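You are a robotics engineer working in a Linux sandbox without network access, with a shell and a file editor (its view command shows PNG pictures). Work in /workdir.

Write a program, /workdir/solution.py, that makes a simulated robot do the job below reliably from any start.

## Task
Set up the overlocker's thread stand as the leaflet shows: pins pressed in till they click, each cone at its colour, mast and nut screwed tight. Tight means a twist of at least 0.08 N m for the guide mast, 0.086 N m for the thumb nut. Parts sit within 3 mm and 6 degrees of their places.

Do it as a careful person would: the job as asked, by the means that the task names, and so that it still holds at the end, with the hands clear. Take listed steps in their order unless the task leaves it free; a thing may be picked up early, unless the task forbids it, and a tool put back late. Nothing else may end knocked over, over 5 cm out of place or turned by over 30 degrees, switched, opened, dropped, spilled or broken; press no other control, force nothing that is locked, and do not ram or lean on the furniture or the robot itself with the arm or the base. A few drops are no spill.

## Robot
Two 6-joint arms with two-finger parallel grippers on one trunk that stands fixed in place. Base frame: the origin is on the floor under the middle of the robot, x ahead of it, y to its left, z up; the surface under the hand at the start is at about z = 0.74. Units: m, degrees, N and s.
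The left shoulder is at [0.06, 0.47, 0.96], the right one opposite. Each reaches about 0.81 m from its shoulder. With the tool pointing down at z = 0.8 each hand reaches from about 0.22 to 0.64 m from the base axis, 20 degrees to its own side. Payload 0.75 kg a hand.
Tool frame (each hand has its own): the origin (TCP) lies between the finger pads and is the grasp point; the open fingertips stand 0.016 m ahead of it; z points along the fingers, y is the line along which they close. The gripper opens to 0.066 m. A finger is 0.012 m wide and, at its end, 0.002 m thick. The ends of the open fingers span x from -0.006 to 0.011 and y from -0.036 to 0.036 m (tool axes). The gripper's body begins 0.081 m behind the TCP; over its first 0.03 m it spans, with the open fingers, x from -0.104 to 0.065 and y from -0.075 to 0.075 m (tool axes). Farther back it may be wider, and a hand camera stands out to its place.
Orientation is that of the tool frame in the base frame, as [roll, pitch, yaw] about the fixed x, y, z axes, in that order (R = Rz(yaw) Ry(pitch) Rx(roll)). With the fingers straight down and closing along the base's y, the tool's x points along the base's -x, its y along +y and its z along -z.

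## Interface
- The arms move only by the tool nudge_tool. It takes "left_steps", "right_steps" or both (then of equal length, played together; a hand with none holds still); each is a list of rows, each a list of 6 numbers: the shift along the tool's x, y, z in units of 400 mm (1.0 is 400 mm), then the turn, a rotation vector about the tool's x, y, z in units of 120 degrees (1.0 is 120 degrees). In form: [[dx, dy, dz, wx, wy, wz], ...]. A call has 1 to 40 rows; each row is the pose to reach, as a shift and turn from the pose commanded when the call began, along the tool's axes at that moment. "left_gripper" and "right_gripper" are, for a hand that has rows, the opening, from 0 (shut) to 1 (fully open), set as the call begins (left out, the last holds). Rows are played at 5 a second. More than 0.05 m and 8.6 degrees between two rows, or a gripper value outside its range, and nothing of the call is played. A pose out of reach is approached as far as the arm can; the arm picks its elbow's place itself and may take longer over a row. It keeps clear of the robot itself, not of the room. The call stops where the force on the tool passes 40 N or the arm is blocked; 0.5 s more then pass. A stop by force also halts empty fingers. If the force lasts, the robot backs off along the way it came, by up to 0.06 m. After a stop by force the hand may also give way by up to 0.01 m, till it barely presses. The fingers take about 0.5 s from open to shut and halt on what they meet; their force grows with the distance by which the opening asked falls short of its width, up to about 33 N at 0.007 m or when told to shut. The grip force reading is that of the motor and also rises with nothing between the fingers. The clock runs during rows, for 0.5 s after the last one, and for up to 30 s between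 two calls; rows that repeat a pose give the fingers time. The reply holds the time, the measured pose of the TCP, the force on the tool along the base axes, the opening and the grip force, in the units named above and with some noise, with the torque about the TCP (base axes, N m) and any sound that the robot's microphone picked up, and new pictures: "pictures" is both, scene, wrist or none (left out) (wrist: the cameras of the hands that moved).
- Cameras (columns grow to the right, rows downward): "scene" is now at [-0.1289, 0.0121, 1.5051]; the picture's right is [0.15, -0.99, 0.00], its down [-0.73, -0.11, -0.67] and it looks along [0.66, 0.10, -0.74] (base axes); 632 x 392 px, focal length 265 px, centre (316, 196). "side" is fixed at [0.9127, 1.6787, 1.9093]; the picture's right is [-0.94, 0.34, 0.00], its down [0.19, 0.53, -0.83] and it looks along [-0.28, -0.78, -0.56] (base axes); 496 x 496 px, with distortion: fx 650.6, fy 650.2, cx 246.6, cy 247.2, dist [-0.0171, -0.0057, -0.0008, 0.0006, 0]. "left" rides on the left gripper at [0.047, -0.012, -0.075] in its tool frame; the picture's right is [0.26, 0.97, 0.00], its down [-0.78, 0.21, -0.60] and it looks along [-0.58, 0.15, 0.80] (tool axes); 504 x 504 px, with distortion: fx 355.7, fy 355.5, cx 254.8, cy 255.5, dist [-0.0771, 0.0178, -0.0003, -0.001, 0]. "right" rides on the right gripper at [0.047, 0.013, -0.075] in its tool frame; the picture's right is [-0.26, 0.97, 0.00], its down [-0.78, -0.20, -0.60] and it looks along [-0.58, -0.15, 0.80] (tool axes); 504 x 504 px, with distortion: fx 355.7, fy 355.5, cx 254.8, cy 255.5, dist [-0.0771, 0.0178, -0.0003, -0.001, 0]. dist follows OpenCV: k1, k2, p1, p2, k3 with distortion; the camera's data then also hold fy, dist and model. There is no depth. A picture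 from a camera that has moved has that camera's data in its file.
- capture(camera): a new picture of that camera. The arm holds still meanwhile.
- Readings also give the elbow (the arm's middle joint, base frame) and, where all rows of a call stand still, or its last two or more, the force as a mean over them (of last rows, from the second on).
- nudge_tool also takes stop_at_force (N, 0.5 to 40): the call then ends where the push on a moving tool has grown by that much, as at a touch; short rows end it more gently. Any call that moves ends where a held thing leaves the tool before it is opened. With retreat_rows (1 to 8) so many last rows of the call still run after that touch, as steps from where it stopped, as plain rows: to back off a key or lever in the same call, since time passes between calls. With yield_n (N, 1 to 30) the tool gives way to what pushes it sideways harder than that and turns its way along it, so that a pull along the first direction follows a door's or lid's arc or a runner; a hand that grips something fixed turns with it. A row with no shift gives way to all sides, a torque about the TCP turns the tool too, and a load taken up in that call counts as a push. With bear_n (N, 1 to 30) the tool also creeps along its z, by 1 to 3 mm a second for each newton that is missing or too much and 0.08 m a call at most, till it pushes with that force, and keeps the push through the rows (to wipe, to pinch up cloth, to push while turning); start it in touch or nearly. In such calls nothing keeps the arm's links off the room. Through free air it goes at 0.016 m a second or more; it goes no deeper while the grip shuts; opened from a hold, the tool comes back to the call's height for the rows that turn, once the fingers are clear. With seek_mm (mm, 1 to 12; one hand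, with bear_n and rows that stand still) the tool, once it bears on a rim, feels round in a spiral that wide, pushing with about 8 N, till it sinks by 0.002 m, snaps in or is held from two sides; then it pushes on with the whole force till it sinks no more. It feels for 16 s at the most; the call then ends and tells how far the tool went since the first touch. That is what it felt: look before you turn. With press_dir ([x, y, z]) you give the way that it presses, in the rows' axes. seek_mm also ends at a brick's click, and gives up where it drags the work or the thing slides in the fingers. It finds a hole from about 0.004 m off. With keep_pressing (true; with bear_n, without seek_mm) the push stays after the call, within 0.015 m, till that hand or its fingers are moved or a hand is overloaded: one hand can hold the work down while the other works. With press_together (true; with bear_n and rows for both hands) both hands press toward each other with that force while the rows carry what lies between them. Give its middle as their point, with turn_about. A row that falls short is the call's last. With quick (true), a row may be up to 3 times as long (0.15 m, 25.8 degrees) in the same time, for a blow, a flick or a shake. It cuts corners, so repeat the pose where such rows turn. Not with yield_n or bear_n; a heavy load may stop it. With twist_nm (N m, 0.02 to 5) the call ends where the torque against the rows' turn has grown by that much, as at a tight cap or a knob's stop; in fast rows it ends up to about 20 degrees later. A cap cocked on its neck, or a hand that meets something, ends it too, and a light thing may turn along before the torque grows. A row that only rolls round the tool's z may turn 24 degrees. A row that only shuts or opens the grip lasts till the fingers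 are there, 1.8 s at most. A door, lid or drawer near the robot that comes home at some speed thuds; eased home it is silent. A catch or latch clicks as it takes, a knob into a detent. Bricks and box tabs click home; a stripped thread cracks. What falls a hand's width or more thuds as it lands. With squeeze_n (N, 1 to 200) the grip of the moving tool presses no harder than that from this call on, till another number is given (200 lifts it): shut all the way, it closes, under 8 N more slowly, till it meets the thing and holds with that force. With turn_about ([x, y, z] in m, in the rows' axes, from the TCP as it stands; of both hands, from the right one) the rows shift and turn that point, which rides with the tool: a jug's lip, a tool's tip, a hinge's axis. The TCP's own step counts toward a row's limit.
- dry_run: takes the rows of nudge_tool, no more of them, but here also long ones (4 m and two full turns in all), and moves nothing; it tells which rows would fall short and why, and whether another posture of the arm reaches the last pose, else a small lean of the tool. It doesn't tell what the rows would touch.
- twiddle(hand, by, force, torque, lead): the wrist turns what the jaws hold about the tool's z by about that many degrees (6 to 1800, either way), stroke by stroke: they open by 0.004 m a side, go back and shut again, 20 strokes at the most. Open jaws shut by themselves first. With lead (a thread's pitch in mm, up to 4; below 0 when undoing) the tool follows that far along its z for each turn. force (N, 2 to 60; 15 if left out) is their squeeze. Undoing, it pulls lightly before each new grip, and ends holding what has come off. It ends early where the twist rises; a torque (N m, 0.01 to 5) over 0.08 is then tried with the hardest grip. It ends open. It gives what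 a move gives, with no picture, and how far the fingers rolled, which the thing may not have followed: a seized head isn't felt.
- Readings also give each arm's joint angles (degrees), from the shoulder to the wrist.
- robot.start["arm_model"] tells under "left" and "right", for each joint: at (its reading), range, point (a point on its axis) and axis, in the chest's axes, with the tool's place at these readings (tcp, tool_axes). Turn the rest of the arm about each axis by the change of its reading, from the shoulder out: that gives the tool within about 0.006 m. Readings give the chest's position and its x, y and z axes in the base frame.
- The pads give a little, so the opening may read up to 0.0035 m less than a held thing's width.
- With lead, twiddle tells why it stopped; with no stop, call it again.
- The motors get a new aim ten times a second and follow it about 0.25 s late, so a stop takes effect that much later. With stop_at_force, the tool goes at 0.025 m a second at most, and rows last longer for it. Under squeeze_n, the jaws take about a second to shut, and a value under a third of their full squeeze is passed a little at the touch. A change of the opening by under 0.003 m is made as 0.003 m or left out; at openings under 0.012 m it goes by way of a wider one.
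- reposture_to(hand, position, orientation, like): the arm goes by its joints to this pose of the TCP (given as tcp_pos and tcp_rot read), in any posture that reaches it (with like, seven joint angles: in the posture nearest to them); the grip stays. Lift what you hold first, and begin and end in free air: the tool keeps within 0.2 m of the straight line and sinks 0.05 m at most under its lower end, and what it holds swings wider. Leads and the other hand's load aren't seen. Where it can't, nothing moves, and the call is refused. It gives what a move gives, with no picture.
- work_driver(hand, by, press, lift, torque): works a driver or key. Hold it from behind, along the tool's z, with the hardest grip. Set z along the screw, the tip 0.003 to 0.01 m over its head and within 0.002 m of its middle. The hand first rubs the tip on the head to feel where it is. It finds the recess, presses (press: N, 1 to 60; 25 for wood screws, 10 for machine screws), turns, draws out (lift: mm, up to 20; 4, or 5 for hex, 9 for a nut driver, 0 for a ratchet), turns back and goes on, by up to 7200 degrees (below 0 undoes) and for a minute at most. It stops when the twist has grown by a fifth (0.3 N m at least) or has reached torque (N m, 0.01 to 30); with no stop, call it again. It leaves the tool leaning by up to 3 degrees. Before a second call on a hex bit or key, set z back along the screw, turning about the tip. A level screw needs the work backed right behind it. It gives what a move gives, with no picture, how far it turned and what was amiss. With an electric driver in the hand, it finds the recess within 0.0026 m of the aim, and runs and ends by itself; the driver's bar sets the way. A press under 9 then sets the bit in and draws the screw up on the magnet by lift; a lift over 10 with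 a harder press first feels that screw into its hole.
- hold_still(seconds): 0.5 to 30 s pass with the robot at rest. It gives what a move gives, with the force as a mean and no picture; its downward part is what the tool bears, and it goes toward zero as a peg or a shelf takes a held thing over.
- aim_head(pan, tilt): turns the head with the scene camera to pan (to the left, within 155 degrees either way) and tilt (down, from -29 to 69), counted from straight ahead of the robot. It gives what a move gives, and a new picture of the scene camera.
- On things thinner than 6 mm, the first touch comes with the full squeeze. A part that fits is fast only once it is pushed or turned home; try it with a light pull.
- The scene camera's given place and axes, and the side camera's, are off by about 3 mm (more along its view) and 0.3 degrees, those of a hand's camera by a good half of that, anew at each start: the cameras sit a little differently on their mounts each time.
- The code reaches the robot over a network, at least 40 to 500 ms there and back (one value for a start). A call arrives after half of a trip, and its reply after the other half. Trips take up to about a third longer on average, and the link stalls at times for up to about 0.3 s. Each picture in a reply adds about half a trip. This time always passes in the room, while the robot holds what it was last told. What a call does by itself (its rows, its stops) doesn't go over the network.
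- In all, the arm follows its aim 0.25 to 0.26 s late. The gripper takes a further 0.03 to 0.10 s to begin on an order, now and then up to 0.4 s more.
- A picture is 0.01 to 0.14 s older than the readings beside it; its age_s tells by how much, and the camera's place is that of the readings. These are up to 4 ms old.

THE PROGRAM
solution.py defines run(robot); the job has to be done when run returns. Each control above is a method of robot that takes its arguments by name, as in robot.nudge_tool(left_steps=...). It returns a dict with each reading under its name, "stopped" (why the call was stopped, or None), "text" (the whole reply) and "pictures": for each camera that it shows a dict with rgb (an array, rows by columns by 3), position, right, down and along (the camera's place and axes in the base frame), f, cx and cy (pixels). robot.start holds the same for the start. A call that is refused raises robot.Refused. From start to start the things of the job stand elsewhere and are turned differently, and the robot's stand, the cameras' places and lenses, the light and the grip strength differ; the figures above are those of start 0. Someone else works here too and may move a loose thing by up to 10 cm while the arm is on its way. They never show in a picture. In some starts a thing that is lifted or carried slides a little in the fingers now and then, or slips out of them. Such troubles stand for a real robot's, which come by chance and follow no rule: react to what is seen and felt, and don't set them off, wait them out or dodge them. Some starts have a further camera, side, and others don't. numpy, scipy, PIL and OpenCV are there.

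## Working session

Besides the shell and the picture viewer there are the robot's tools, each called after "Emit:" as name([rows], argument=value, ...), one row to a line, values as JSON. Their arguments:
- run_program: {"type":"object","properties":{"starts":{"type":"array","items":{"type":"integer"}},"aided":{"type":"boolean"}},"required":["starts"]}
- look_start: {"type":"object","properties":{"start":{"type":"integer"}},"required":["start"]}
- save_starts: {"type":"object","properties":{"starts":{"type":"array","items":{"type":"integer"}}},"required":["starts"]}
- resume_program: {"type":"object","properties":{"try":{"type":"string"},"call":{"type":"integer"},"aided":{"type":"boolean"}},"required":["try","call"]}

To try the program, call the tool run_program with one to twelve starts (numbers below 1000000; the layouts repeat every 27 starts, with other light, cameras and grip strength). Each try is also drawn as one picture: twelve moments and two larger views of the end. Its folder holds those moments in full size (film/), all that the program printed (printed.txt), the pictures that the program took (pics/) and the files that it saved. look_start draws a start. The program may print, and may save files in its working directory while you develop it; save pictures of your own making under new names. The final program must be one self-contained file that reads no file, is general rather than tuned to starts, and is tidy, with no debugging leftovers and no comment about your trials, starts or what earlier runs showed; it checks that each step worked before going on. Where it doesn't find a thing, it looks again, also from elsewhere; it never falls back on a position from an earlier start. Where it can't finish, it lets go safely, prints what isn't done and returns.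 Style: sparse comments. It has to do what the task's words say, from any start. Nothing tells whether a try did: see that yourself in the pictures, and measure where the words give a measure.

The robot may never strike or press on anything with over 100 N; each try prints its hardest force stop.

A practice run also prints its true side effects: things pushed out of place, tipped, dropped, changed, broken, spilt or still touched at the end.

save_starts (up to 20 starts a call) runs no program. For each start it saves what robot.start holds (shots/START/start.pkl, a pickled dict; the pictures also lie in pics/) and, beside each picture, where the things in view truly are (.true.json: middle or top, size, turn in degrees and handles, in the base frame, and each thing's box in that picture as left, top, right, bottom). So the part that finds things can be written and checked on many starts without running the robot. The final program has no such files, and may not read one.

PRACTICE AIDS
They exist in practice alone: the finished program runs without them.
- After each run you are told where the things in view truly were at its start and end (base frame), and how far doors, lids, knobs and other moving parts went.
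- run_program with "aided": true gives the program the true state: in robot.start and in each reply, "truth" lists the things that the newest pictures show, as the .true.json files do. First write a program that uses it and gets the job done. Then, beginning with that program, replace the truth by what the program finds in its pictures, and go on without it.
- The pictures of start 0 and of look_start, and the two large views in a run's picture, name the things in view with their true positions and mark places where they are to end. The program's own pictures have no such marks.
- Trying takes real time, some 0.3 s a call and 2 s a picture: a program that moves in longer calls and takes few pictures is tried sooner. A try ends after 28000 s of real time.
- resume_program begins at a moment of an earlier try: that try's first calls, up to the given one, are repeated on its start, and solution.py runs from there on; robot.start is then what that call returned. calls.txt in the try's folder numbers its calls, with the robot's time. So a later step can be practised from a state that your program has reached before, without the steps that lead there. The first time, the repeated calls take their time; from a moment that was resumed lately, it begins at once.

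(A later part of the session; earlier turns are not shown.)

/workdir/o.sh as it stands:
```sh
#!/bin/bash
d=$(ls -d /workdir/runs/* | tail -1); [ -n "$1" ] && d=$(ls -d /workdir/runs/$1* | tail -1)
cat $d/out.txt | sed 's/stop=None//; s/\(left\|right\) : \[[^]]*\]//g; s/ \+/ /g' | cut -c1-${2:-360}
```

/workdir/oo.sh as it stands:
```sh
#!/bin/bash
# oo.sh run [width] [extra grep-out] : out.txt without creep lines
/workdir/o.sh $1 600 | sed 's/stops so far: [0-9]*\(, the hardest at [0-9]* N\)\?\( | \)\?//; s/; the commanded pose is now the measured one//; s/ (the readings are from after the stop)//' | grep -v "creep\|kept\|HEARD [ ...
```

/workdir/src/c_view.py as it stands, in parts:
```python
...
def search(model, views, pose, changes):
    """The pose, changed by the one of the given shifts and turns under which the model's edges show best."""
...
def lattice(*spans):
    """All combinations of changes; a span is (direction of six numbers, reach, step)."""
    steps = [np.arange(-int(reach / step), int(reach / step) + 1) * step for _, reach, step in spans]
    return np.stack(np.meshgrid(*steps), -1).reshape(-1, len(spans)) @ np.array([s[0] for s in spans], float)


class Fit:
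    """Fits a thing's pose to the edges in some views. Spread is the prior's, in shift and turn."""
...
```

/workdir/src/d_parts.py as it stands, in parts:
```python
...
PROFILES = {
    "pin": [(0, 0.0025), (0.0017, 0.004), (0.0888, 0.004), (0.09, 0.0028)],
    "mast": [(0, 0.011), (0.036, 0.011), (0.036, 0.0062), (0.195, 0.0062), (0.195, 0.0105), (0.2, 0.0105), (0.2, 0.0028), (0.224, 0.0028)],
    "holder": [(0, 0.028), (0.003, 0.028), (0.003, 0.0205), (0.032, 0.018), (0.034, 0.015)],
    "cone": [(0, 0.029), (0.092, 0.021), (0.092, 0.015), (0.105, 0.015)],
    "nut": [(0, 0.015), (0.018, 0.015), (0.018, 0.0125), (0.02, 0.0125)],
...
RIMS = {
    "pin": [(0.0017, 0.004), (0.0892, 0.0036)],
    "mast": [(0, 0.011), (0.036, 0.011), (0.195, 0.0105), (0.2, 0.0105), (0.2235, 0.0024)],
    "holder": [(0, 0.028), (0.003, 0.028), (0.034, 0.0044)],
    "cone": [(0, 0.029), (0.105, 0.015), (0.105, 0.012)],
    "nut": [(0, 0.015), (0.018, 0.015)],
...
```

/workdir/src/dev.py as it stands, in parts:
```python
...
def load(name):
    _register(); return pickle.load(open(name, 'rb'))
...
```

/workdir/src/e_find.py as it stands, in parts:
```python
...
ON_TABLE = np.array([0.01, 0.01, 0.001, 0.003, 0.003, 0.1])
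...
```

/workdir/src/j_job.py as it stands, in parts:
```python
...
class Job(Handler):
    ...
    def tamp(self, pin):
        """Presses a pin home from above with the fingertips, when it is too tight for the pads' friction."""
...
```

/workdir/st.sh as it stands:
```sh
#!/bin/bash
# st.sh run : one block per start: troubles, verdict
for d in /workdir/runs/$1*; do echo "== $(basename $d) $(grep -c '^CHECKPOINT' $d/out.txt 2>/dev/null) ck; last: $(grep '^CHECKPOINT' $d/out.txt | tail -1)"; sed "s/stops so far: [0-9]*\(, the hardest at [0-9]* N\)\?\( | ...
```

Emit:
run_program(starts=[25,0,9,13,3,22], aided=true)

```text
start 25: the program ran to its end; ended at 1054 s after 530 calls; force stops 0; side effects: none; picture: runs/039_start25/film.png
truly, at the start (base frame, m): stand base middle [0.37, 0.131, 0.756], turned -92.0 degrees; cone holder middle [0.216, 0.343, 0.757], turned 134.0 degrees; overlock cone middle [0.471, -0.226, 0.792], turned -124.0 degrees; cone holder middle [0.514, 0.205, 0.757], turned 18.0 degrees; overlock cone middle [0.425, -0.119, 0.792], turned -96.0 degrees; cone holder middle [0.236, 0.143, 0.757], turned 143.0 degrees; overlock cone middle [0.335, -0.295, 0.792], turned -170.0 degrees; cone holder middle [0.251, -0.028, 0.757], turned -85.0 degrees; overlock cone middle [0.55, -0.108, 0.792], turned 133.0 degrees; thread guide middle [0.343, 0.437, 0.758], turned -87.0 degrees; spool pin middle [0.522, 0.546, 0.791], turned -100.0 degrees; spool pin middle [0.515, 0.506, 0.791], turned -100.0 degrees; spool pin middle [0.508, 0.467, 0.791], turned -100.0 degrees; spool pin middle [0.502, 0.427, 0.791], turned -100.0 degrees; guide mast middle [0.494, 0.38, 0.858], turned -100.0 degrees; thumb nut middle [0.252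, -0.131, 0.75], turned 57.0 degrees
truly, at the end (base frame, m): stand base middle [0.37, 0.131, 0.756], turned -92.0 degrees; cone holder middle [0.351, 0.023, 0.775], turned -55.0 degrees; overlock cone middle [0.422, -0.2, 0.765], turned -127.0 degrees; cone holder middle [0.356, 0.167, 0.775], turned 59.0 degrees; overlock cone middle [0.425, -0.119, 0.792], turned -96.0 degrees; cone holder middle [0.357, 0.239, 0.775], turned -68.0 degrees; overlock cone middle [0.335, -0.295, 0.792], turned -170.0 degrees; cone holder middle [0.353, 0.096, 0.775], turned 3.0 degrees; overlock cone middle [0.55, -0.108, 0.792], turned 133.0 degrees; thread guide middle [0.343, 0.437, 0.758], turned -87.0 degrees; spool pin middle [0.356, 0.167, 0.789], turned 168.0 degrees; spool pin middle [0.352, 0.096, 0.789], turned -162.0 degrees; spool pin middle [0.357, 0.239, 0.79], turned -136.0 degrees; spool pin middle [0.352, 0.023, 0.789], turned -176.0 degrees; guide mast middle [0.412, 0.13, 0.87], turned 85.0 degrees; thumb nut middle [0.252, -0.131, 0.75], turned 57.0 degrees

start 0: the program ran to its end; ended at 1724 s after 1023 calls; force stops 0; side effects: cone knob is still touched; picture: runs/039_start0/film.png
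truly, at the start (base frame, m): stand base middle [0.416, 0.091, 0.756], turned -89.0 degrees; cone holder middle [0.255, 0.361, 0.757], turned 75.0 degrees; overlock cone middle [0.638, -0.231, 0.792], turned 67.0 degrees; cone holder middle [0.59, 0.125, 0.757], turned -62.0 degrees; overlock cone middle [0.37, -0.193, 0.792], turned -140.0 degrees; cone holder middle [0.271, 0.171, 0.757], turned -123.0 degrees; overlock cone middle [0.393, -0.352, 0.792], turned 162.0 degrees; cone holder middle [0.264, -0.054, 0.757], turned 76.0 degrees; overlock cone middle [0.516, -0.202, 0.792], turned 60.0 degrees; thread guide middle [0.368, 0.443, 0.753], turned -85.0 degrees; spool pin middle [0.52, 0.47, 0.791], turned -62.0 degrees; spool pin middle [0.539, 0.435, 0.791], turned -62.0 degrees; spool pin middle [0.557, 0.399, 0.791], turned -62.0 degrees; spool pin middle [0.576, 0.364, 0.791], turned -62.0 degrees; guide mast middle [0.598, 0.322, 0.858], turned -62.0 degrees; thumb nut middle [0.274, -0.198, 0.75], turned 167.0 degrees
truly, at the end (base frame, m): stand base middle [0.381, 0.128, 0.756], turned -80.0 degrees; cone holder middle [0.384, 0.019, 0.775], turned -109.0 degrees; overlock cone middle [0.346, 0.233, 0.814], turned 146.0 degrees; overlock cone middle [0.36, 0.16, 0.814], turned 12.0 degrees; overlock cone middle [0.373, 0.091, 0.814], turned 74.0 degrees; overlock cone middle [0.382, 0.019, 0.814], turned 76.0 degrees; thread guide middle [0.396, 0.13, 0.962], turned -78.0 degrees; guide mast middle [0.422, 0.135, 0.87], turned -129.0 degrees; thumb nut middle [0.42, 0.134, 1.014], turned -151.0 degrees; guide rest middle [0.361, 0.386, 0.746], turned -99.0 degrees; pin block middle [0.561, 0.392, 0.754], turned -62.0 degrees; leaflet middle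 [0.789, 0.17, 0.873], turned -85.0 degrees

start 9: the program ran to its end; ended at 2375 s after 1298 calls; force stops 0; side effects: none; picture: runs/039_start9/film.png
truly, at the start (base frame, m): stand base middle [0.542, 0.031, 0.756], turned -83.0 degrees; cone holder middle [0.347, 0.198, 0.757], turned -145.0 degrees; overlock cone middle [0.697, -0.258, 0.792], turned 100.0 degrees; cone holder middle [0.344, 0.0, 0.757], turned -110.0 degrees; overlock cone middle [0.47, -0.213, 0.792], turned -68.0 degrees; cone holder middle [0.386, -0.101, 0.757], turned 59.0 degrees; overlock cone middle [0.399, -0.37, 0.792], turned -133.0 degrees; cone holder middle [0.363, -0.232, 0.757], turned 156.0 degrees; overlock cone middle [0.588, -0.269, 0.792], turned -177.0 degrees; thread guide middle [0.323, 0.386, 0.746], turned 98.0 degrees; spool pin middle [0.654, 0.437, 0.791], turned -102.0 degrees; spool pin middle [0.646, 0.398, 0.791], turned -102.0 degrees; spool pin middle [0.637, 0.358, 0.791], turned -102.0 degrees; spool pin middle [0.629, 0.319, 0.791], turned -102.0 degrees; guide mast middle [0.619, 0.272, 0.858], turned -102.0 degrees; thumb nut middle [0.306, -0.111, 0.75], turned -54.0 degrees
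truly, at the end (base frame, m): stand base middle [0.384, 0.073, 0.756], turned -53.0 degrees; overlock cone middle [0.307, 0.151, 0.814], turned 118.0 degrees; cone holder middle [0.393, 0.035, 0.775], turned -29.0 degrees; overlock cone middle [0.351, 0.093, 0.814], turned 47.0 degrees; cone holder middle [0.307, 0.151, 0.775], turned 116.0 degrees; overlock cone middle [0.393, 0.036, 0.814], turned 53.0 degrees; cone holder middle [0.436, -0.023, 0.775], turned -150.0 degrees; overlock cone middle [0.436, -0.022, 0.814], turned -133.0 degrees; thread guide middle [0.395, 0.083, 0.962], turned -55.0 degrees; spool pin middle [0.392, 0.035, 0.789], turned -109.0 degrees; guide mast middle [0.417, 0.098, 0.87], turned -108.0 degrees; thumb nut middle [0.494, 0.328, 0.755], turned 161.0 degrees; guide rest middle [0.428, 0.355, 0.746], turned -90.0 degrees

start 13: the program ran to its end; ended at 1729 s after 889 calls; force stops 0; side effects: none; picture: runs/039_start13/film.png
truly, at the start (base frame, m): stand base middle [0.524, -0.017, 0.756], turned -158.0 degrees; cone holder middle [0.331, 0.265, 0.757], turned -47.0 degrees; overlock cone middle [0.729, -0.409, 0.792], turned 77.0 degrees; cone holder middle [0.304, 0.168, 0.757], turned 82.0 degrees; overlock cone middle [0.431, -0.199, 0.792], turned -82.0 degrees; cone holder middle [0.288, -0.022, 0.757], turned 10.0 degrees; overlock cone middle [0.532, -0.451, 0.792], turned 95.0 degrees; cone holder middle [0.394, -0.333, 0.757], turned -152.0 degrees; overlock cone middle [0.595, -0.248, 0.792], turned 12.0 degrees; thread guide middle [0.446, 0.252, 0.758], turned -96.0 degrees; spool pin middle [0.556, 0.323, 0.791], turned -90.0 degrees; spool pin middle [0.555, 0.283, 0.791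], turned -90.0 degrees; spool pin middle [0.555, 0.243, 0.791], turned -90.0 degrees; spool pin middle [0.555, 0.203, 0.791], turned -90.0 degrees; guide mast middle [0.554, 0.155, 0.858], turned -90.0 degrees; thumb nut middle [0.316, -0.28, 0.75], turned 122.0 degrees
truly, at the end (base frame, m): stand base middle [0.407, -0.048, 0.756], turned -177.0 degrees; cone holder middle [0.442, -0.031, 0.775], turned 124.0 degrees; overlock cone middle [0.516, -0.027, 0.814], turned 138.0 degrees; cone holder middle [0.514, -0.027, 0.775], turned -71.0 degrees; overlock cone middle [0.441, -0.032, 0.814], turned 126.0 degrees; cone holder middle [0.299, -0.039, 0.775], turned -11.0 degrees; overlock cone middle [0.37, -0.037, 0.814], turned 75.0 degrees; cone holder middle [0.37, -0.035, 0.775], turned 16.0 degrees; overlock cone middle [0.3, -0.039, 0.814], turned 40.0 degrees; thread guide middle [0.413, -0.064, 0.964], turned 170.0 degrees; guide mast middle [0.409, -0.09, 0.87], turned -122.0 degrees; thumb nut middle [0.409, -0.09, 0.98], turned 33.0 degrees

start 3: the program ran to its end; ended at 936 s after 472 calls; force stops 0; side effects: none; picture: runs/039_start3/film.png
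truly, at the start (base frame, m): stand base middle [0.539, -0.063, 0.756], turned 9.0 degrees; cone holder middle [0.326, 0.114, 0.757], turned -89.0 degrees; overlock cone middle [0.59, -0.354, 0.792], turned 111.0 degrees; cone holder middle [0.324, -0.019, 0.757], turned -161.0 degrees; overlock cone middle [0.448, -0.266, 0.792], turned 163.0 degrees; cone holder middle [0.329, -0.158, 0.757], turned 95.0 degrees; overlock cone middle [0.441, -0.416, 0.792], turned -177.0 degrees; cone holder middle [0.325, -0.258, 0.757], turned -11.0 degrees; overlock cone middle [0.59, -0.253, 0.792], turned -53.0 degrees; thread guide middle [0.463, 0.215, 0.76], turned -68.0 degrees; spool pin middle [0.61, 0.282, 0.791], turned -85.0 degrees; spool pin middle [0.613, 0.242, 0.791], turned -85.0 degrees; spool pin middle [0.617, 0.203, 0.791], turned -85.0 degrees; spool pin middle [0.62, 0.163, 0.791], turned -85.0 degrees; guide mast middle [0.625, 0.115, 0.858], turned -85.0 degrees; thumb nut middle [0.349, -0.462, 0.75], turned -126.0 degrees
truly, at the end (base frame, m): stand base middle [0.408, -0.071, 0.756], turned 40.0 degrees; cone holder middle [0.326, 0.114, 0.757], turned -89.0 degrees; overlock cone middle [0.59, -0.354, 0.792], turned 111.0 degrees; cone holder middle [0.591, -0.476, 0.757], turned 139.0 degrees; overlock cone middle [0.448, -0.266, 0.792], turned 163.0 degrees; cone holder middle [0.555, -0.572, 0.757], turned 34.0 degrees; overlock cone middle [0.441, -0.416, 0.792], turned -177.0 degrees; cone holder middle [0.325, -0.258, 0.757], turned -11.0 degrees; overlock cone middle [0.59, -0.253, 0.792], turned -53.0 degrees; thread guide middle [0.463, 0.215, 0.76], turned -68.0 degrees; spool pin middle [0.422, -0.147, 0.759], turned 95.0 degrees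; spool pin middle [0.613, 0.242, 0.791], turned -85.0 degrees; spool pin middle [0.616, 0.203, 0.791], turned -85.0 degrees; spool pin middle [0.62, 0.163, 0.791], turned -85.0 degrees; guide mast middle [0.381, -0.039, 0.87], turned -103.0 degrees; thumb nut middle [0.349, -0.462, 0.75], turned -126.0 degrees

start 22: the program ran to its end; ended at 2295 s after 1201 calls; force stops 0; side effects: cone knob on the floor; picture: runs/039_start22/film.png
truly, at the start (base frame, m): stand base middle [0.365, 0.005, 0.756], turned -88.0 degrees; cone holder middle [0.556, 0.221, 0.757], turned -99.0 degrees; overlock cone middle [0.494, -0.342, 0.792], turned -118.0 degrees; cone holder middle [0.563, -0.005, 0.757], turned -84.0 degrees; overlock cone middle [0.377, -0.247, 0.792], turned 140.0 degrees; cone holder middle [0.55, 0.112, 0.757], turned 162.0 degrees; overlock cone middle [0.364, -0.383, 0.792], turned 111.0 degrees; cone holder middle [0.244, -0.283, 0.757], turned 168.0 degrees; overlock cone middle [0.475, -0.212, 0.792], turned 20.0 degrees; thread guide middle [0.289, 0.314, 0.754], turned 79.0 degrees; spool pin middle [0.45, 0.428, 0.791], turned -90.0 degrees; spool pin middle [0.45, 0.388, 0.791], turned -90.0 degrees; spool pin middle [0.45, 0.348, 0.791], turned -90.0 degrees; spool pin middle [0.45, 0.308, 0.791], turned -90.0 degrees; guide mast middle [0.45, 0.26, 0.858], turned -90.0 degrees; thumb nut middle [0.224, -0.192, 0.75], turned 148.0 degrees
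truly, at the end (base frame, m): stand base middle [0.269, -0.029, 0.756], turned -111.0 degrees; overlock cone middle [0.292, 0.077, 0.814], turned 18.0 degrees; overlock cone middle [0.267, 0.01, 0.814], turned 149.0 degrees; overlock cone middle [0.241, -0.059, 0.814], turned -167.0 degrees; overlock cone middle [0.216, -0.126, 0.814], turned 30.0 degrees; thread guide middle [0.284, -0.033, 0.962], turned -113.0 degrees; guide mast middle [0.308, -0.043, 0.87], turned -17.0 degrees; guide rest middle [0.298, 0.316, 0.746], turned -84.0 degrees; pin block middle [0.45, 0.34, 0.754], turned -90.0 degrees
```

```bash
cd /workdir; ./st.sh 039 200 9
```

```text
== 039_start0 20 ck; last: CHECKPOINT guide1 839 1443.3
TROUBLE press pin 3 home : the pin has not clicked @ tamp 365
TROUBLE put nut 1 of 1 in its place : a place is out of reach @ mount/thread/over/line 908
TROUBLE put nut 1 of 1 in its place : the nut won't go into its place @ mount/thread 1018
TROUBLE put nut 1 of 1 in its place : there is no free spot for the nut @ recover/put_away 1018
GIVEUP
JUDGE h-0,0,0/0 h-0,-0,0/0 h-0,-0,0/0 h-0,0,0/0 m0,-0,0/0 c-1,-0,0/0 c1,1,0/0 c-1,2,0/0 c-0,-2,0/0 p-0,0,0/0 p-0,-0,0/0 p-0,0,0/0 p0,-1,0/0 g1,0,-2/7y2 n2,-2,33/6
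== 039_start13 21 ck; last: CHECKPOINT nutT 884 1720.5
DONE 1720.5
JUDGE h0,1,0/0 h0,1,0/0 h-1,1,0/0 h0,1,0/0 m0,0,0/0 c-2,1,0/0 c1,2,0/0 c0,3,0/0 c-2,1,0/0 p0,0,0/0 p0,0,0/0 p0,1,0/0 p0,1,0/0 g-5,1,-0/0y-13 n0,0,-0/0
== 039_start22 20 ck; last: CHECKPOINT nut1 885 1554.2
TROUBLE put pin 4 of 4 in its place : the pin won't go into its place @ mount/thread 431
TROUBLE put holder 3 of 4 in its place : the holder is not where it was @ mount/fetch/pick 562
    HEARD 883 heard: thud
    HEARD 886 heard: thud
    HEARD 905 stopped in row 17 (right hand): the held thing left the tool
TROUBLE screw the nut tight : the nut does not get tight @ screw 960
    HEARD 997 stopped in row 7 (right hand): the held thing left the tool
    HEARD 1023 stopped in row 31 (right hand): the held thing left the tool
TROUBLE screw the nut tight : the nut does not get tight @ screw 1068
== 039_start25 14 ck; last: CHECKPOINT holder4 457 896.3
    HEARD 472 heard: thud | stopped in row 7 (right hand): the held thing left the tool
TROUBLE put cone 1 of 4 in its place : the yellow cone has slipped out of the fingers @ mount/fetch/set_aside/put_down/bring/move/follow/play/<genexpr>/send 473
TROUBLE put cone 1 of 4 in its place : a cone is not to be seen @ mount/fetch 499
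TROUBLE put cone 1 of 4 in its place : a cone is not to be seen @ mount/fetch 524
GIVEUP
JUDGE h1,1,0/0 h1,1,0/0 h1,-1,0/0 h-0,0,0/0 m-0,0,0/0 c221,80,-48/96 c140,80,-21/0 c319,-4,-21/0 c125,204,-21/0 p1,1,0/1 p-0,-1,0/1 p1,-1,1/1 p1,2,0/2 g-305,-53,-206/0y5 n266,-151,-230/0
== 039_start3 5 ck; last: CHECKPOINT pin1 365 719.2
TROUBLE press pin 1 home : the pin has not clicked @ tamp 381
TROUBLE press pin 1 home : the pin has not clicked @ tamp 423
TROUBLE press pin 1 home : the pin has not clicked @ tamp 465
GIVEUP
JUDGE h20,210,-18/0 h-12,-412,-18/0 h-101,-462,-18/0 h-76,-74,-18/0 m-0,-0,0/0 c-6,-318,-21/0 c13,-159,-21/0 c-88,-269,-21/0 c-14,-240,-21/0 p-2,-51,-30/111 p250,124,2/0 p227,92,2/0 p205,59,2/0 g226,1
== 039_start9 20 ck; last: CHECKPOINT nut1 976 1665.2
TROUBLE press pin 1 home : the pin has not clicked @ tamp 276
TROUBLE put nut 1 of 1 in its place : the nut won't go into its place @ mount/thread 880
    HEARD 974 heard: thud
    HEARD 1006 stopped in row 3 (left hand): the held thing left the tool
TROUBLE screw the nut tight : the nut does not get tight @ screw 1055
    HEARD 1151 stopped in row 22 (left hand): the held thing left the tool
TROUBLE screw the nut tight : the nut does not get tight @ screw 1181
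    HEARD 1219 stopped in row 24 (left hand): the held thing left the tool
    HEARD 1279 stopped in row 29 (left hand): the held thing left the tool
```

```bash
cd /workdir
for s in 0 9 3; do echo == $s; ./oo.sh 039_start$s 150 | grep -A22 "^tamp" | grep -v "anchor\|STEP\|stock\|CHECK\|fetch\|pick\|gripped\|held\|try" | head -${N:-34}; done
```

```text
== 0
tamp 0.0 left 1
 top 55 0.77 [-3.79 -1.12 6.34] T:-0.6,-0.0,z2.6,tilt3/2.5
 press 4 [-0.54 0.32 -1.48] [-0.7 0.8 9.6]
 press 7 [-0.7 0.68 -2.58] [-2.7 3.4 12.8]
 press 10 [-0.57 0.51 -3.09] [ 0.5 -0.2 18.1]
 press 13 [-0.73 0.45 -4.67] [ 2.1 -1.6 20.1]
 HEARD 209 heard: snap
 press 16 [-1.28 0.84 -6.16] [-0.7 1.2 22.7]
 tamped [-4.12 -0.05 1.68] True
--
tamp 2.1 left 20
 top 58 0.83 [-5.55 4.14 6.35] T:-0.7,0.1,z0.5,tilt4/4.4
 press 4 [-0.38 -0.27 -0.21] [ 4. -5.1 1.3]
 press 7 [-0.84 0.07 -0.4 ] [ 6.4 -9.6 5.4]
 press 10 [-1.28 0.28 -0.69] [1.1 0.2 9.2]
 press 13 [-1.37 0.18 -0.84] [ 3.1 -4.8 14.2]
 press 16 [-2.22 0.37 -1.28] [-1.4 2.1 17.2]
 press 19 [-2.15 0.29 -1.43] [-0.4 -1.2 22.3]
 press 22 [-2.52 0.83 -1.82] [-2.3 2.7 26. ]
 press 25 [-2.88 0.76 -2.17] [-3. 3.7 29.4]
 press 28 [-2.31 1.28 -2.32] [-4.2 5.6 34.4]
 tamped [-6.67 5.13 6.31] False
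TROUBLE press pin 3 home : the pin has not clicked @ tamp 365
 base found 883 0.99 [-0.19 0.04 0.03]
tamp 2.1 left 20
 top 61 0.87 [-1.7 1.69 4.88] T:-0.7,-0.6,z0.1,tilt1/1.5
 press 4 [0.44 0.36 0.18] [ 0.7 -1.3 2.4]
 press 7 [0.42 0.55 0.12] [ 0.2 -0.1 5.9]
 press 10 [ 0.19 0.45 -0.06] [ 0.5 -2.5 12.5]
 press 13 [-0.23 0.32 -0.89] [-1.8 1. 13.8]
 HEARD 418 heard: snap
 press 16 [-0.31 1.18 -4.98] [ 0.8 -0.6 17.4]
 tamped [-0.95 1.41 2.14] True
--
== 9
tamp 1.6 left 15
 top 58 0.83 [-0.29 1.36 6.67] T:-0.4,0.2,z0.3,tilt1/0.9
 press 4 [-0.23 0.18 -0.13] [ 4.6 -5.9 1.9]
 press 7 [-0.9 1.51 -1.56] [ 3.9 -6.3 5.7]
 press 10 [-1.09 2.42 -1.86] [ 2.3 -1.9 6.6]
 press 13 [-1.56 3.08 -3.12] [ 1.3 -2. 11.9]
 press 16 [-2.05 3.91 -3.71] [-3. 3.3 14.5]
 press 19 [-1.38 4.27 -4.1 ] [ 1.9 -1.9 20.1]
 press 22 [-2.09 4.07 -4.63] [-0.2 -0.9 23.6]
 press 25 [-1.96 4.7 -5.55] [ 0. 0.3 27.3]
 press 28 [-1.89 5.08 -6.44] [-2.9 4.9 28.2]
 tamped [-2.16 5.5 1.75] False
TROUBLE press pin 1 home : the pin has not clicked @ tamp 276
 base found 847 1.0 [ 0.13 -0.24 0.02]
tamp 1.6 left 15
 top 58 0.83 [-0.05 0.5 1.28] T:-0.5,0.6,z0.7,tilt0/0.3
 HEARD 315 heard: snap
 press 4 [ 0. 0.66 -1.81] [-5.4 4.2 8.9]
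 tamped [0.66 0.84 0.47] True
 press 3 [-1.01 0.95 -3.12] [-2.6 5.9 3.9]
 press 6 [-1.38 0.82 -4.55] [0.6 1.7 6.5]
 press 9 [-2.62 0.81 -6.49] [-0.8 -1.2 9. ]
 press 12 [-2.84 1.19 -7.98] [-1.8 2.1 14. ]
--
tamp 1.0 right 15
 top 58 0.83 [-1.73 0.93 9.02] T:-0.4,-0.6,z-0.0,tilt1/1.3
 press 4 [ 0.02 -0.07 -3.6 ] [ 5.1 4.7 11.9]
 HEARD 493 heard: snap
 press 7 [-0.57 -0.77 -8.78] [-1.2 -1.9 13.1]
 tamped [-3.14 -0.62 0.81] True
 lean 0.4 63 0.86 [0.21 0.19] [0.04 0.09] T:-0.5,-0.1,z0.0,tilt0/0.1
== 3
tamp 2.3 right 20
 top 4 0.06 [ 3.19 -1.62 5.95] T:29.5,-39.9,z-36.0,tilt111/2.3
 press 4 [-1.85 -2.39 -8.49] [1. 0.1 2.6]
 press 7 [ -3.44 -4.11 -15.7 ] [ 0.3 -0.4 2.4]
 tamped [ -4.37 -4.69 -14.47] False
TROUBLE press pin 1 home : the pin has not clicked @ tamp 381
 base found 934 0.99 [ 0.16 -0.03 0.06]
tamp 2.3 right 20
 top 5 0.07 [ 5.69 -5.21 7.87] T:28.3,-38.1,z-38.0,tilt111/4.9
 press 4 [-1.92 -1.99 -9.44] [ 0. -0.3 3.5]
 press 7 [ -3.74 -3.65 -15.37] [-0.6 -0.7 3.2]
 tamped [ -4.52 -3.81 -14.75] False
TROUBLE press pin 1 home : the pin has not clicked @ tamp 423
 base found 882 0.99 [-0.03 -0.26 -0.03]
tamp 2.3 right 20
 top 8 0.11 [ 1.82 -0.53 6.59] T:30.2,-40.4,z-36.6,tilt111/1.2
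 press 4 [-2.6 -2.75 -9.5 ] [1.4 1.5 4.1]
 press 7 [ -4.01 -4.08 -15.75] [2.5 0.6 4.3]
 tamped [ -4.81 -5.34 -15.47] False
TROUBLE press pin 1 home : the pin has not clicked @ tamp 465
GIVEUP
JUDGE h20,210,-18/0 h-12,-412,-18/0 h-101,-462,-18/0 h-76,-74,-18/0 m-0,-0,0/0 c-6,-318,-21/0 c13,-159,-21/0 c-88,-269,-21/0 c-14,-240,-21/0 p-2,-51,-
```

```bash
cd /workdir && for s in 13 9; do echo == $s; ./oo.sh 039_start$s 170 "STEP\|stock\|sight\|CHECKP" | sed -n '/fetch guide/,$p' | grep -v "^ *anchor" | head -${N:-48}; done
```

```text
== 13
fetch guide 0 [9.7] 1385.0
pick guide left tilt 40 (242, (1.0), ([ 0.88, 0.28, -0.14]), 'T:-1.2,-0.9,z0.6,tilt0/0.1 yaw81')
 gripped 0.013 33.4 [ 0.37 -0.14 0.43]
 held 126 0.69 [-0.29 -0.63 0.82] [-0.43 0.35 0.19] T:0.4,0.0,z-0.7,tilt1/1.3 yaw-1
 held 117 0.63 [-0.37 -0.05 0.12] [-0.1 -0.01 -0. ] T:0.5,0.0,z-0.9,tilt0/0.9 yaw0
 try 0 [-0.53 -0.08 -4.15] [ 0.1 -0.2 3.2]
 down [-1.13 -1.4 4.07] [ 1.7 -2.5 5. ]
 left guide T:0.2,-0.0,z-2.0,tilt6/0.0 yaw-1
fetch nut 0 [1.0] 1445.6
pick nut right tilt 15 (37, (0.9), ([0.67, 0.29, 0.02]), 'T:0.4,-0.4,z0.1,tilt0/0.0')
 gripped 0.029 12.7 [-1.24 -0.17 -0.78]
 held 35 0.49 [-1.85 -0.02 3.75] [ 1.76 0.52 -0.01] T:1.8,0.3,z-2.9,tilt1/2.3
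 held 41 0.5 [-1.43 -0.98 -0.1 ] [-1.13 1.54 -0.02] T:3.4,1.5,z-3.8,tilt2/2.0
 try 0 [-1.97 1.66 2.37] [-12.2 -8.8 6.5]
 held 24 0.4 [ 0.14 -2.31 2.4 ] [-10.78 -1.31 0.08] T:2.8,1.1,z-4.7,tilt10/12.3
 held 25 0.43 [0.39 1.17 0.7 ] [-4.58 -0.06 -0.18] T:2.9,0.3,z-5.3,tilt4/3.9
 held 25 0.42 [-0.17 0.21 0.03] [-0.88 0.27 -0.08] T:2.9,-0.2,z-5.6,tilt7/0.8
 try 2 [ -0.39 -4.8 -21.08] [ 2.7 2.9 11.9]
 left nut T:-0.2,-0.1,z6.0,tilt0/0.0
 stroke 0 [ 0.7 0.44 21.46] 0.0293 0.0291 0.01 150 [ 0.2 0.35 -4.65] False
 T:-0.2,-0.1,z5.0,tilt0/0.0 [-154.0, 79.0]
 stroke 1 [-0.79 -0.32 -5.31] 0.0291 0.0285 0.04 149 [ 0.02 0.08 -7.35] False
 T:-0.2,-0.1,z4.0,tilt0/0.0 [-154.0, 148.0]
 stroke 2 [-0.92 -0.04 -8.02] 0.0291 0.0286 0.05 150 [-0.01 0.14 -3.95] False
 T:-0.2,-0.1,z4.0,tilt0/0.0 [-154.0, -153.0]
 stroke 3 [-2.18 0.21 -4.39] 0.0291 0.0286 0.0 149 [-0.16 -0.05 -4.34] False
 T:-0.2,-0.1,z3.0,tilt0/0.0 [-154.0, -93.0]
 stroke 4 [-0.38 -0.89 -4.93] 0.0286 0.0285 0.08 150 [ 0.28 -0.27 -5.97] False
 T:-0.2,-0.1,z2.0,tilt0/0.0 [-177.0, -33.0]
 stroke 5 [-0.12 -0.99 -7.98] 0.0291 0.0286 0.01 150 [ 0.02 -0.09 -4.82] False
 T:-0.2,-0.1,z1.0,tilt0/0.0 [172.0, 26.0]
 stroke 6 [ 0.66 -0.07 -5.6 ] 0.0286 0.0285 0.08 150 [ 0.18 0.22 -7.53] False
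 T:-0.2,-0.1,z0.0,tilt0/0.0 [171.0, 87.0]
 HEARD 879 stopped in row 7 (right hand): the torque grew by the amount asked
 stroke 7 [ 0.25 0.1 -7.31] 0.0291 0.0293 0.25 -99 [-1.01 0.35 -3.64] True
 T:-0.2,-0.1,z0.0,tilt0/0.0 [170.0, 33.0]
DONE 1720.5
JUDGE h0,1,0/0 h0,1,0/0 h-1,1,0/0 h0,1,0/0 m0,0,0/0 c-2,1,0/0 c1,2,0/0 c0,3,0/0 c-2,1,0/0 p0,0,0/0 p0,0,0/0 p0,1,0/0 p0,1,0/0 g-5,1,-0/0y-13 n0,0,-0/0
== 9
fetch guide 0 [4.7] 1389.4
pick guide left tilt 0 (192, (0.96), ([-0.14, -0.29, -0.35]), 'T:2.0,0.7,z0.9,tilt0/0.5 yaw151')
 gripped 0.013 23.3 [-0.9 1.29 -1.26]
 held 142 0.71 [-0.26 0.02 1.36] [ 0.25 0.26 -0.23] T:0.1,-0.7,z-0.6,tilt2/1.6 yaw1
 held 133 0.72 [ 0.01 -0.1 -0.43] [-0. -0.13 -0.13] T:0.3,-0.2,z-0.3,tilt1/1.0 yaw0
 try 0 [-0.41 -0.46 -5.49] [ 13.4 -14.8 4.1]
 down [ 0.39 -0.37 6.02] [ 9.5 -13.8 3.7]
 left guide T:0.0,-0.0,z-2.0,tilt6/0.0 yaw1
fetch nut 0 [2.2] 1450.6
pick nut left tilt 25 (32, (0.68), ([ 0.08, -0.09, 0.29]), 'T:-0.9,0.2,z0.5,tilt0/0.0')
 gripped 0.0292 13.3 [ 0.34 0.64 -2.41]
 held 29 0.41 [ 1.75 2.68 -0.05] [-2.42 5.97 0.05] T:-1.7,-2.6,z0.3,tilt1/7.1
 held 26 0.36 [0.59 0.11 0.26] [ 0.03 -2.5 -0.06] T:-1.6,-3.4,z-0.2,tilt7/2.5
 held 30 0.41 [-1.24 -0.77 -0.58] [-1.34 3.13 0.08] T:-0.9,-2.5,z0.7,tilt4/3.7
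 held 28 0.41 [-0.98 0.29 2.16] [-0.57 3.62 0.01] T:-0.5,-3.6,z-1.1,tilt4/7.5
 held 25 0.35 [ 0.93 0.28 -2.22] [ 1.12 -3.18 -0.08] T:-1.0,-2.7,z0.4,tilt11/3.6
 held 32 0.44 [ 1.72 0.38 -1.79] [ 1.64 -5.24 -0.09] T:-0.7,-2.4,z0.3,tilt11/5.2
 held 27 0.38 [0.44 0.14 0.26] [ 0.1 -1.49 -0.07] T:-1.5,-3.0,z0.0,tilt11/6.5
 held 30 0.42 [ 0.15 -0.3 0.14] [-0.03 -0.29 0. ] T:-1.5,-3.2,z0.1,tilt4/0.3
 held 27 0.38 [-0.08 -0.42 0.13] [-0.34 0.04 0. ] T:-1.8,-2.1,z-0.7,tilt4/0.3
 try 5 [ 2.29 -0.97 -0.52] [ 4.7 -10.5 15.3]
 held 24 0.34 [-2.39 0.03 1.79] [0.88 3.31 0.01] T:0.5,-2.2,z-1.3,tilt2/2.7
 held 27 0.39 [-1.93 0.32 2.04] [-2.97 8.67 0.23] T:-1.4,-3.7,z-1.1,tilt3/9.2
 held 30 0.41 [ 1.17 -0.34 -2.06] [ 2.07 -4.88 -0.2 ] T:-1.3,-2.7,z0.8,tilt2/4.1
TROUBLE put nut 1 of 1 in its place : the nut won't go into its place @ mount/thread 880
 held 13 0.52 [-2.19 -2.46 -1.28] [-2.7 1.97 -0.11] T:2.0,4.5,z1.5,tilt7/3.7
 base found 441 1.0 [-0.06 -0.15 0.03]
fetch nut 0 [1.1] 1588.0
pick nut left tilt 15 (29, (0.62), ([ 0.02, -0.47, -0.22]), 'T:0.0,0.2,z0.6,tilt0/0.0')
 gripped 0.0292 13.5 [ 0.69 -0.81 -0.81]
 held 35 0.45 [4.12 2.79 4.19] [ 1.37 -7.47 -0.08] T:-2.3,-3.1,z-2.9,tilt1/7.8
 held 27 0.36 [-0.69 -1.12 0.67] [-1.19 3.01 0.01] T:-2.6,-2.0,z-3.4,tilt8/3.2
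 held 31 0.42 [-1.46 1.4 0.63] [-0.72 8.68 0.12] T:-2.9,-3.8,z-4.2,tilt4/8.4
 held 30 0.42 [-1. 0.03 -1.69] [-0.75 4.12 0.13] T:-2.1,-3.7,z-2.0,tilt4/12.2
 held 33 0.41 [ 0.02 -0.85 -2.4 ] [ 1.11 -10.22 -0.14] T:-0.2,-2.4,z-0.2,tilt9/10.7
 held 30 0.42 [ 1.79 -1.15 0.44] [-0.24 -0.2 -0.02] T:-1.8,-1.2,z-1.0,tilt2/0.4
 held 30 0.38 [0.8 1.41 2.25] [ 0.84 -2.93 -0.03] T:-2.4,-3.1,z-3.1,tilt2/3.1
 held 33 0.42 [-0.02 0.54 0.75] [ 1.58 -1.54 0.06] T:-2.3,-3.0,z-3.9,tilt3/5.1
 held 35 0.45 [ 0.65 -0.07 2.21] [ 1.95 -6.87 0.19] T:-2.1,-3.1,z-5.6,tilt7/7.3
 held 28 0.36 [-0.14 0.1 -0.02] [-0.16 -0.03 0. ] T:-2.0,-3.4,z-5.2,tilt14/0.6
 held 30 0.38 [ 1.27 0.21 -0.77] [-0.69 -2.29 0.09] T:-3.1,-3.6,z-4.8,tilt14/2.5
 try 7 [-4.48 -0.88 -6.02] [ 2.7 -7.4 11.5]
 HEARD 974 heard: thud
 left nut T:77.2,229.5,z-225.0,tilt90/0.0
 stroke 0 [ 0.59 0.18 22.78] 0.0047 0.005 0.05 -149 [ 0.32 -0.01 -4.17] False
 T:77.2,229.5,z-225.0,tilt90/0.0 [-53.0, 161.0]
 stroke 1 [ 0.06 1.2 -4.98] 0.005 0.005 0.04 -150 [ 0.01 0.12 -5.78] False
 T:77.2,229.5,z-225.0,tilt90/0.0 [-53.0, 161.0]
```

```bash
cd /workdir && cat tools/kv.py; for s in 13 9 22 0; do awk '/fetch nut/{f=1} f' runs/039_start$s/out.txt | grep "kept\|anchor" | head -9 | tr -s ' ' | cut -c1-60 | tr '\n' ';'; echo; done
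```

```text
"""kv.py run k [k..] : kept views with the fitted model, cropped"""
import sys; sys.path.insert(0,'/workdir/tools')
from off import *
ims=[]; S=int(os.environ.get('S',150)); Z_=int(os.environ.get('Z',3))
for k in sys.argv[2:]:
    tag,part,views,fit=load(glob.glob(f'/workdir/runs/{sys.argv[1]}*/k{int(k):03d}.pkl')[0])
    pose=fit.pose if fit else part.pose
    for v in views:
        c=v.project(pose([0,0,float(os.environ.get('H',0.02))])).round().astype(int); c=np.clip(c,S//2,504-S//2)
        raw=cv2.resize(v.rgb[:,:,::-1],None,fx=Z_,fy=Z_,interpolation=cv2.INTER_CUBIC); im=overlay(v,part.model,pose,Z_,raw.copy())
        for i in ((raw,im) if os.environ.get('RAW') else (im,)):
            ims.append(i[(c[1]-S//2)*Z_:(c[1]+S//2)*Z_,(c[0]-S//2)*Z_:(c[0]+S//2)*Z_][::-1,::-1])
mont(ims,int(os.environ.get('N',4)),'/workdir/v/a.png',1)
 kept 63; anchor right 25 0.25 [ 0.56 0.03 -0.37]; anchor left 49 0.46 [ 0.08 2. -0.49]; kept 64; anchor right 25 0.32 [ 0.58 -0.03 -0.48]; anchor left 49 0.46 [ 0.18 1.86 -0.41]; kept 65; anchor right 29 0.3 [ 0.64 0.18 -0.41]; anchor left 50 0.47 [ 0.19 1.88 -0.42];
 kept 69; anchor left 19 0.48 [ 0.06 0.25 -0.17]; anchor right 56 0.48 [-1.89 -1.31 -0.77]; kept 70; anchor left 20 0.5 [-0.09 0.07 -0.23]; anchor right 53 0.46 [-1.72 -1.27 -0.74]; kept 71; anchor left 23 0.52 [-0.32 0.43 0.06]; anchor right 49 0.42 [-1.9 -1.12 -0.45];
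 kept 80; anchor right 31 0.78 [0.64 0.19 0.01]; anchor left 43 0.36 [ 0.78 -0.21 -0.76]; kept 81; anchor right 27 0.71 [ 0.59 -0.08 -0. ]; anchor left 40 0.33 [ 0.84 -0.17 -0.97]; kept 82; anchor right 24 0.6 [0.81 0.14 0.12]; anchor left 34 0.29 [ 0.71 0.36 -1.18];
 kept 68; kept 69; kept 70; anchor left 19 0.39 [-0.3 0.17 -0.13]; anchor right 25 0.32 [ 0.42 -0.06 0.6 ]; kept 71; anchor left 17 0.27 [ 0.33 0.31 -0.06]; anchor right 26 0.34 [-0.13 0.74 0.72]; kept 72;
```

```bash
cd /workdir && RAW=1 S=110 Z=3 H=0 python3 tools/kv.py 039_start9 70 && cp v/a.png v/a1.png && RAW=1 S=110 Z=3 H=0 python3 tools/kv.py 039_start13 64 && python3 -c "
import cv2,numpy as np
cv2.imwrite('v/a.png',np.vstack([cv2.imread('v/a1.png'),cv2.imread('v/a.png')]))"
```

```text
(no output)
```

View /workdir/v/a.png

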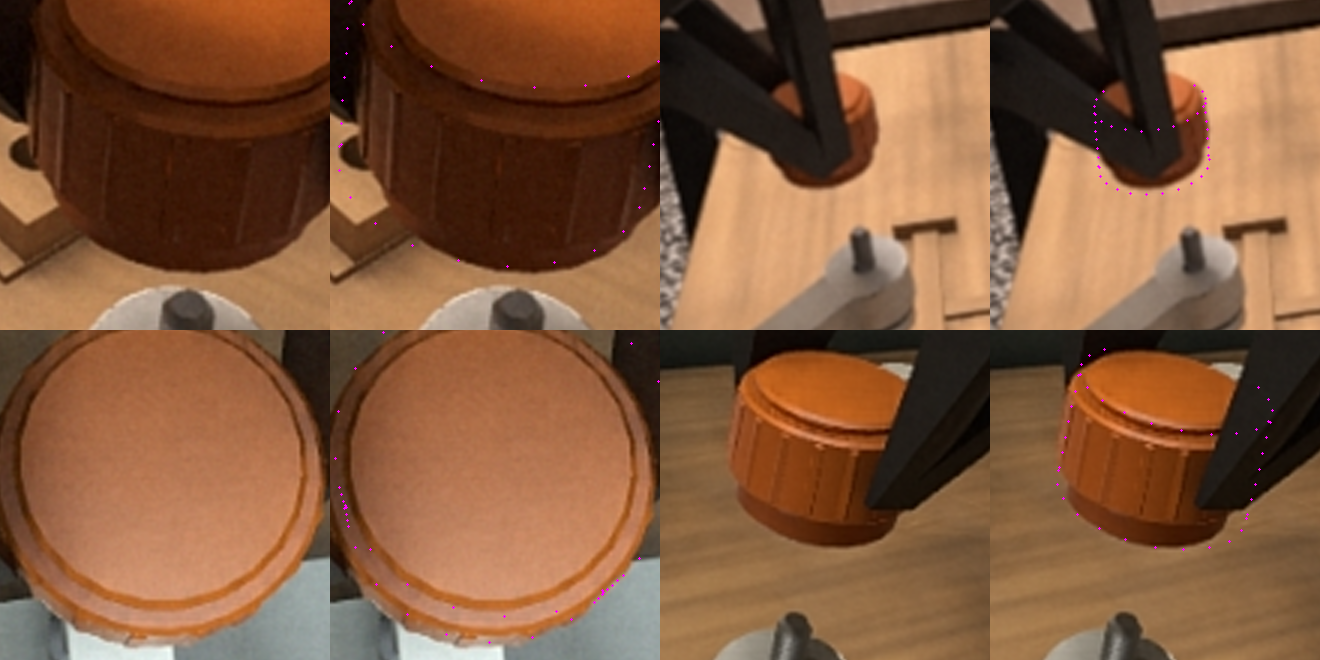

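```bash
cd /workdir && cat > /tmp/p.py <<'EOF'
import sys; sys.path.insert(0,'/workdir/tools')
from off import *
import off
K=[]
for s in (13,9,22,0):
    for f in sorted(glob.glob(f'/workdir/runs/039_start{s}/k*.pkl'))[55:]:
        tag,part,views,fit=load(f)
        if part.kind=='nut' and sum(k[0]==(s,tag) for k in K)<2: K.append(((s,tag),part,views,fit))
print([k[0] for k in K])
def score(rf,hf,hb,rc,rb=0.015,ht=0.02,show=False):
    PROFILES['nut']=[(0,rf),(hf,rf),(hf,rb),(hb,rb),(hb,rc),(ht,rc)]
    RIMS['nut']=[(0,rf),(hf,rb),(hb,rb),(ht,rc)]
    t=[]
    for key,part,views,fit in K:
        if key[1]=='pick': f=Fit(part.model,views,fit.pose,ON_TABLE,(4,3,2.5))
        else:
            g=search(part.model,views,fit.pose,lattice((X,.004,.001),(Y,.004,.001),(Z,.005,.001)))[0]
            f=Fit(part.model,views,g,np.r_[[0.003]*3,[0.05]*3],(5,4,3,2.5))
        t.append(f.share)
    if show: print(np.round(t,2))
    return np.mean(t)
p=[.0125,.004,.018,.0125,.015,.02]; b=score(*p,show=True)
for it in range(2):
    for i in range(6):
        for d in (-.0005,.0005):
            while True:
                q=list(p); q[i]+=d/(it+1); s=score(*q)
                if s>b: p,b=q,s
                else: break
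    print(np.array(p)*1e3,b)
score(*p,show=True)
EOF
python3 /tmp/p.py
```

```text
[(13, 'pick'), (13, 'held'), (13, 'held'), (9, 'pick'), (9, 'held'), (9, 'held'), (9, 'pick'), (22, 'pick'), (22, 'held'), (22, 'held'), (0, 'pick'), (0, 'held'), (0, 'pick'), (0, 'held')]
[0.75 0.52 0.51 0.74 0.5  0.46 0.6  0.55 0.4  0.39 0.78 0.6  0.69 0.51]
[12.  4. 18. 13. 15. 20.] 0.5994442348577934
[11.75  4.   18.   13.   15.   20.  ] 0.6000669490399243
[0.9  0.62 0.61 0.79 0.5  0.43 0.77 0.56 0.47 0.44 0.69 0.56 0.64 0.43]
```

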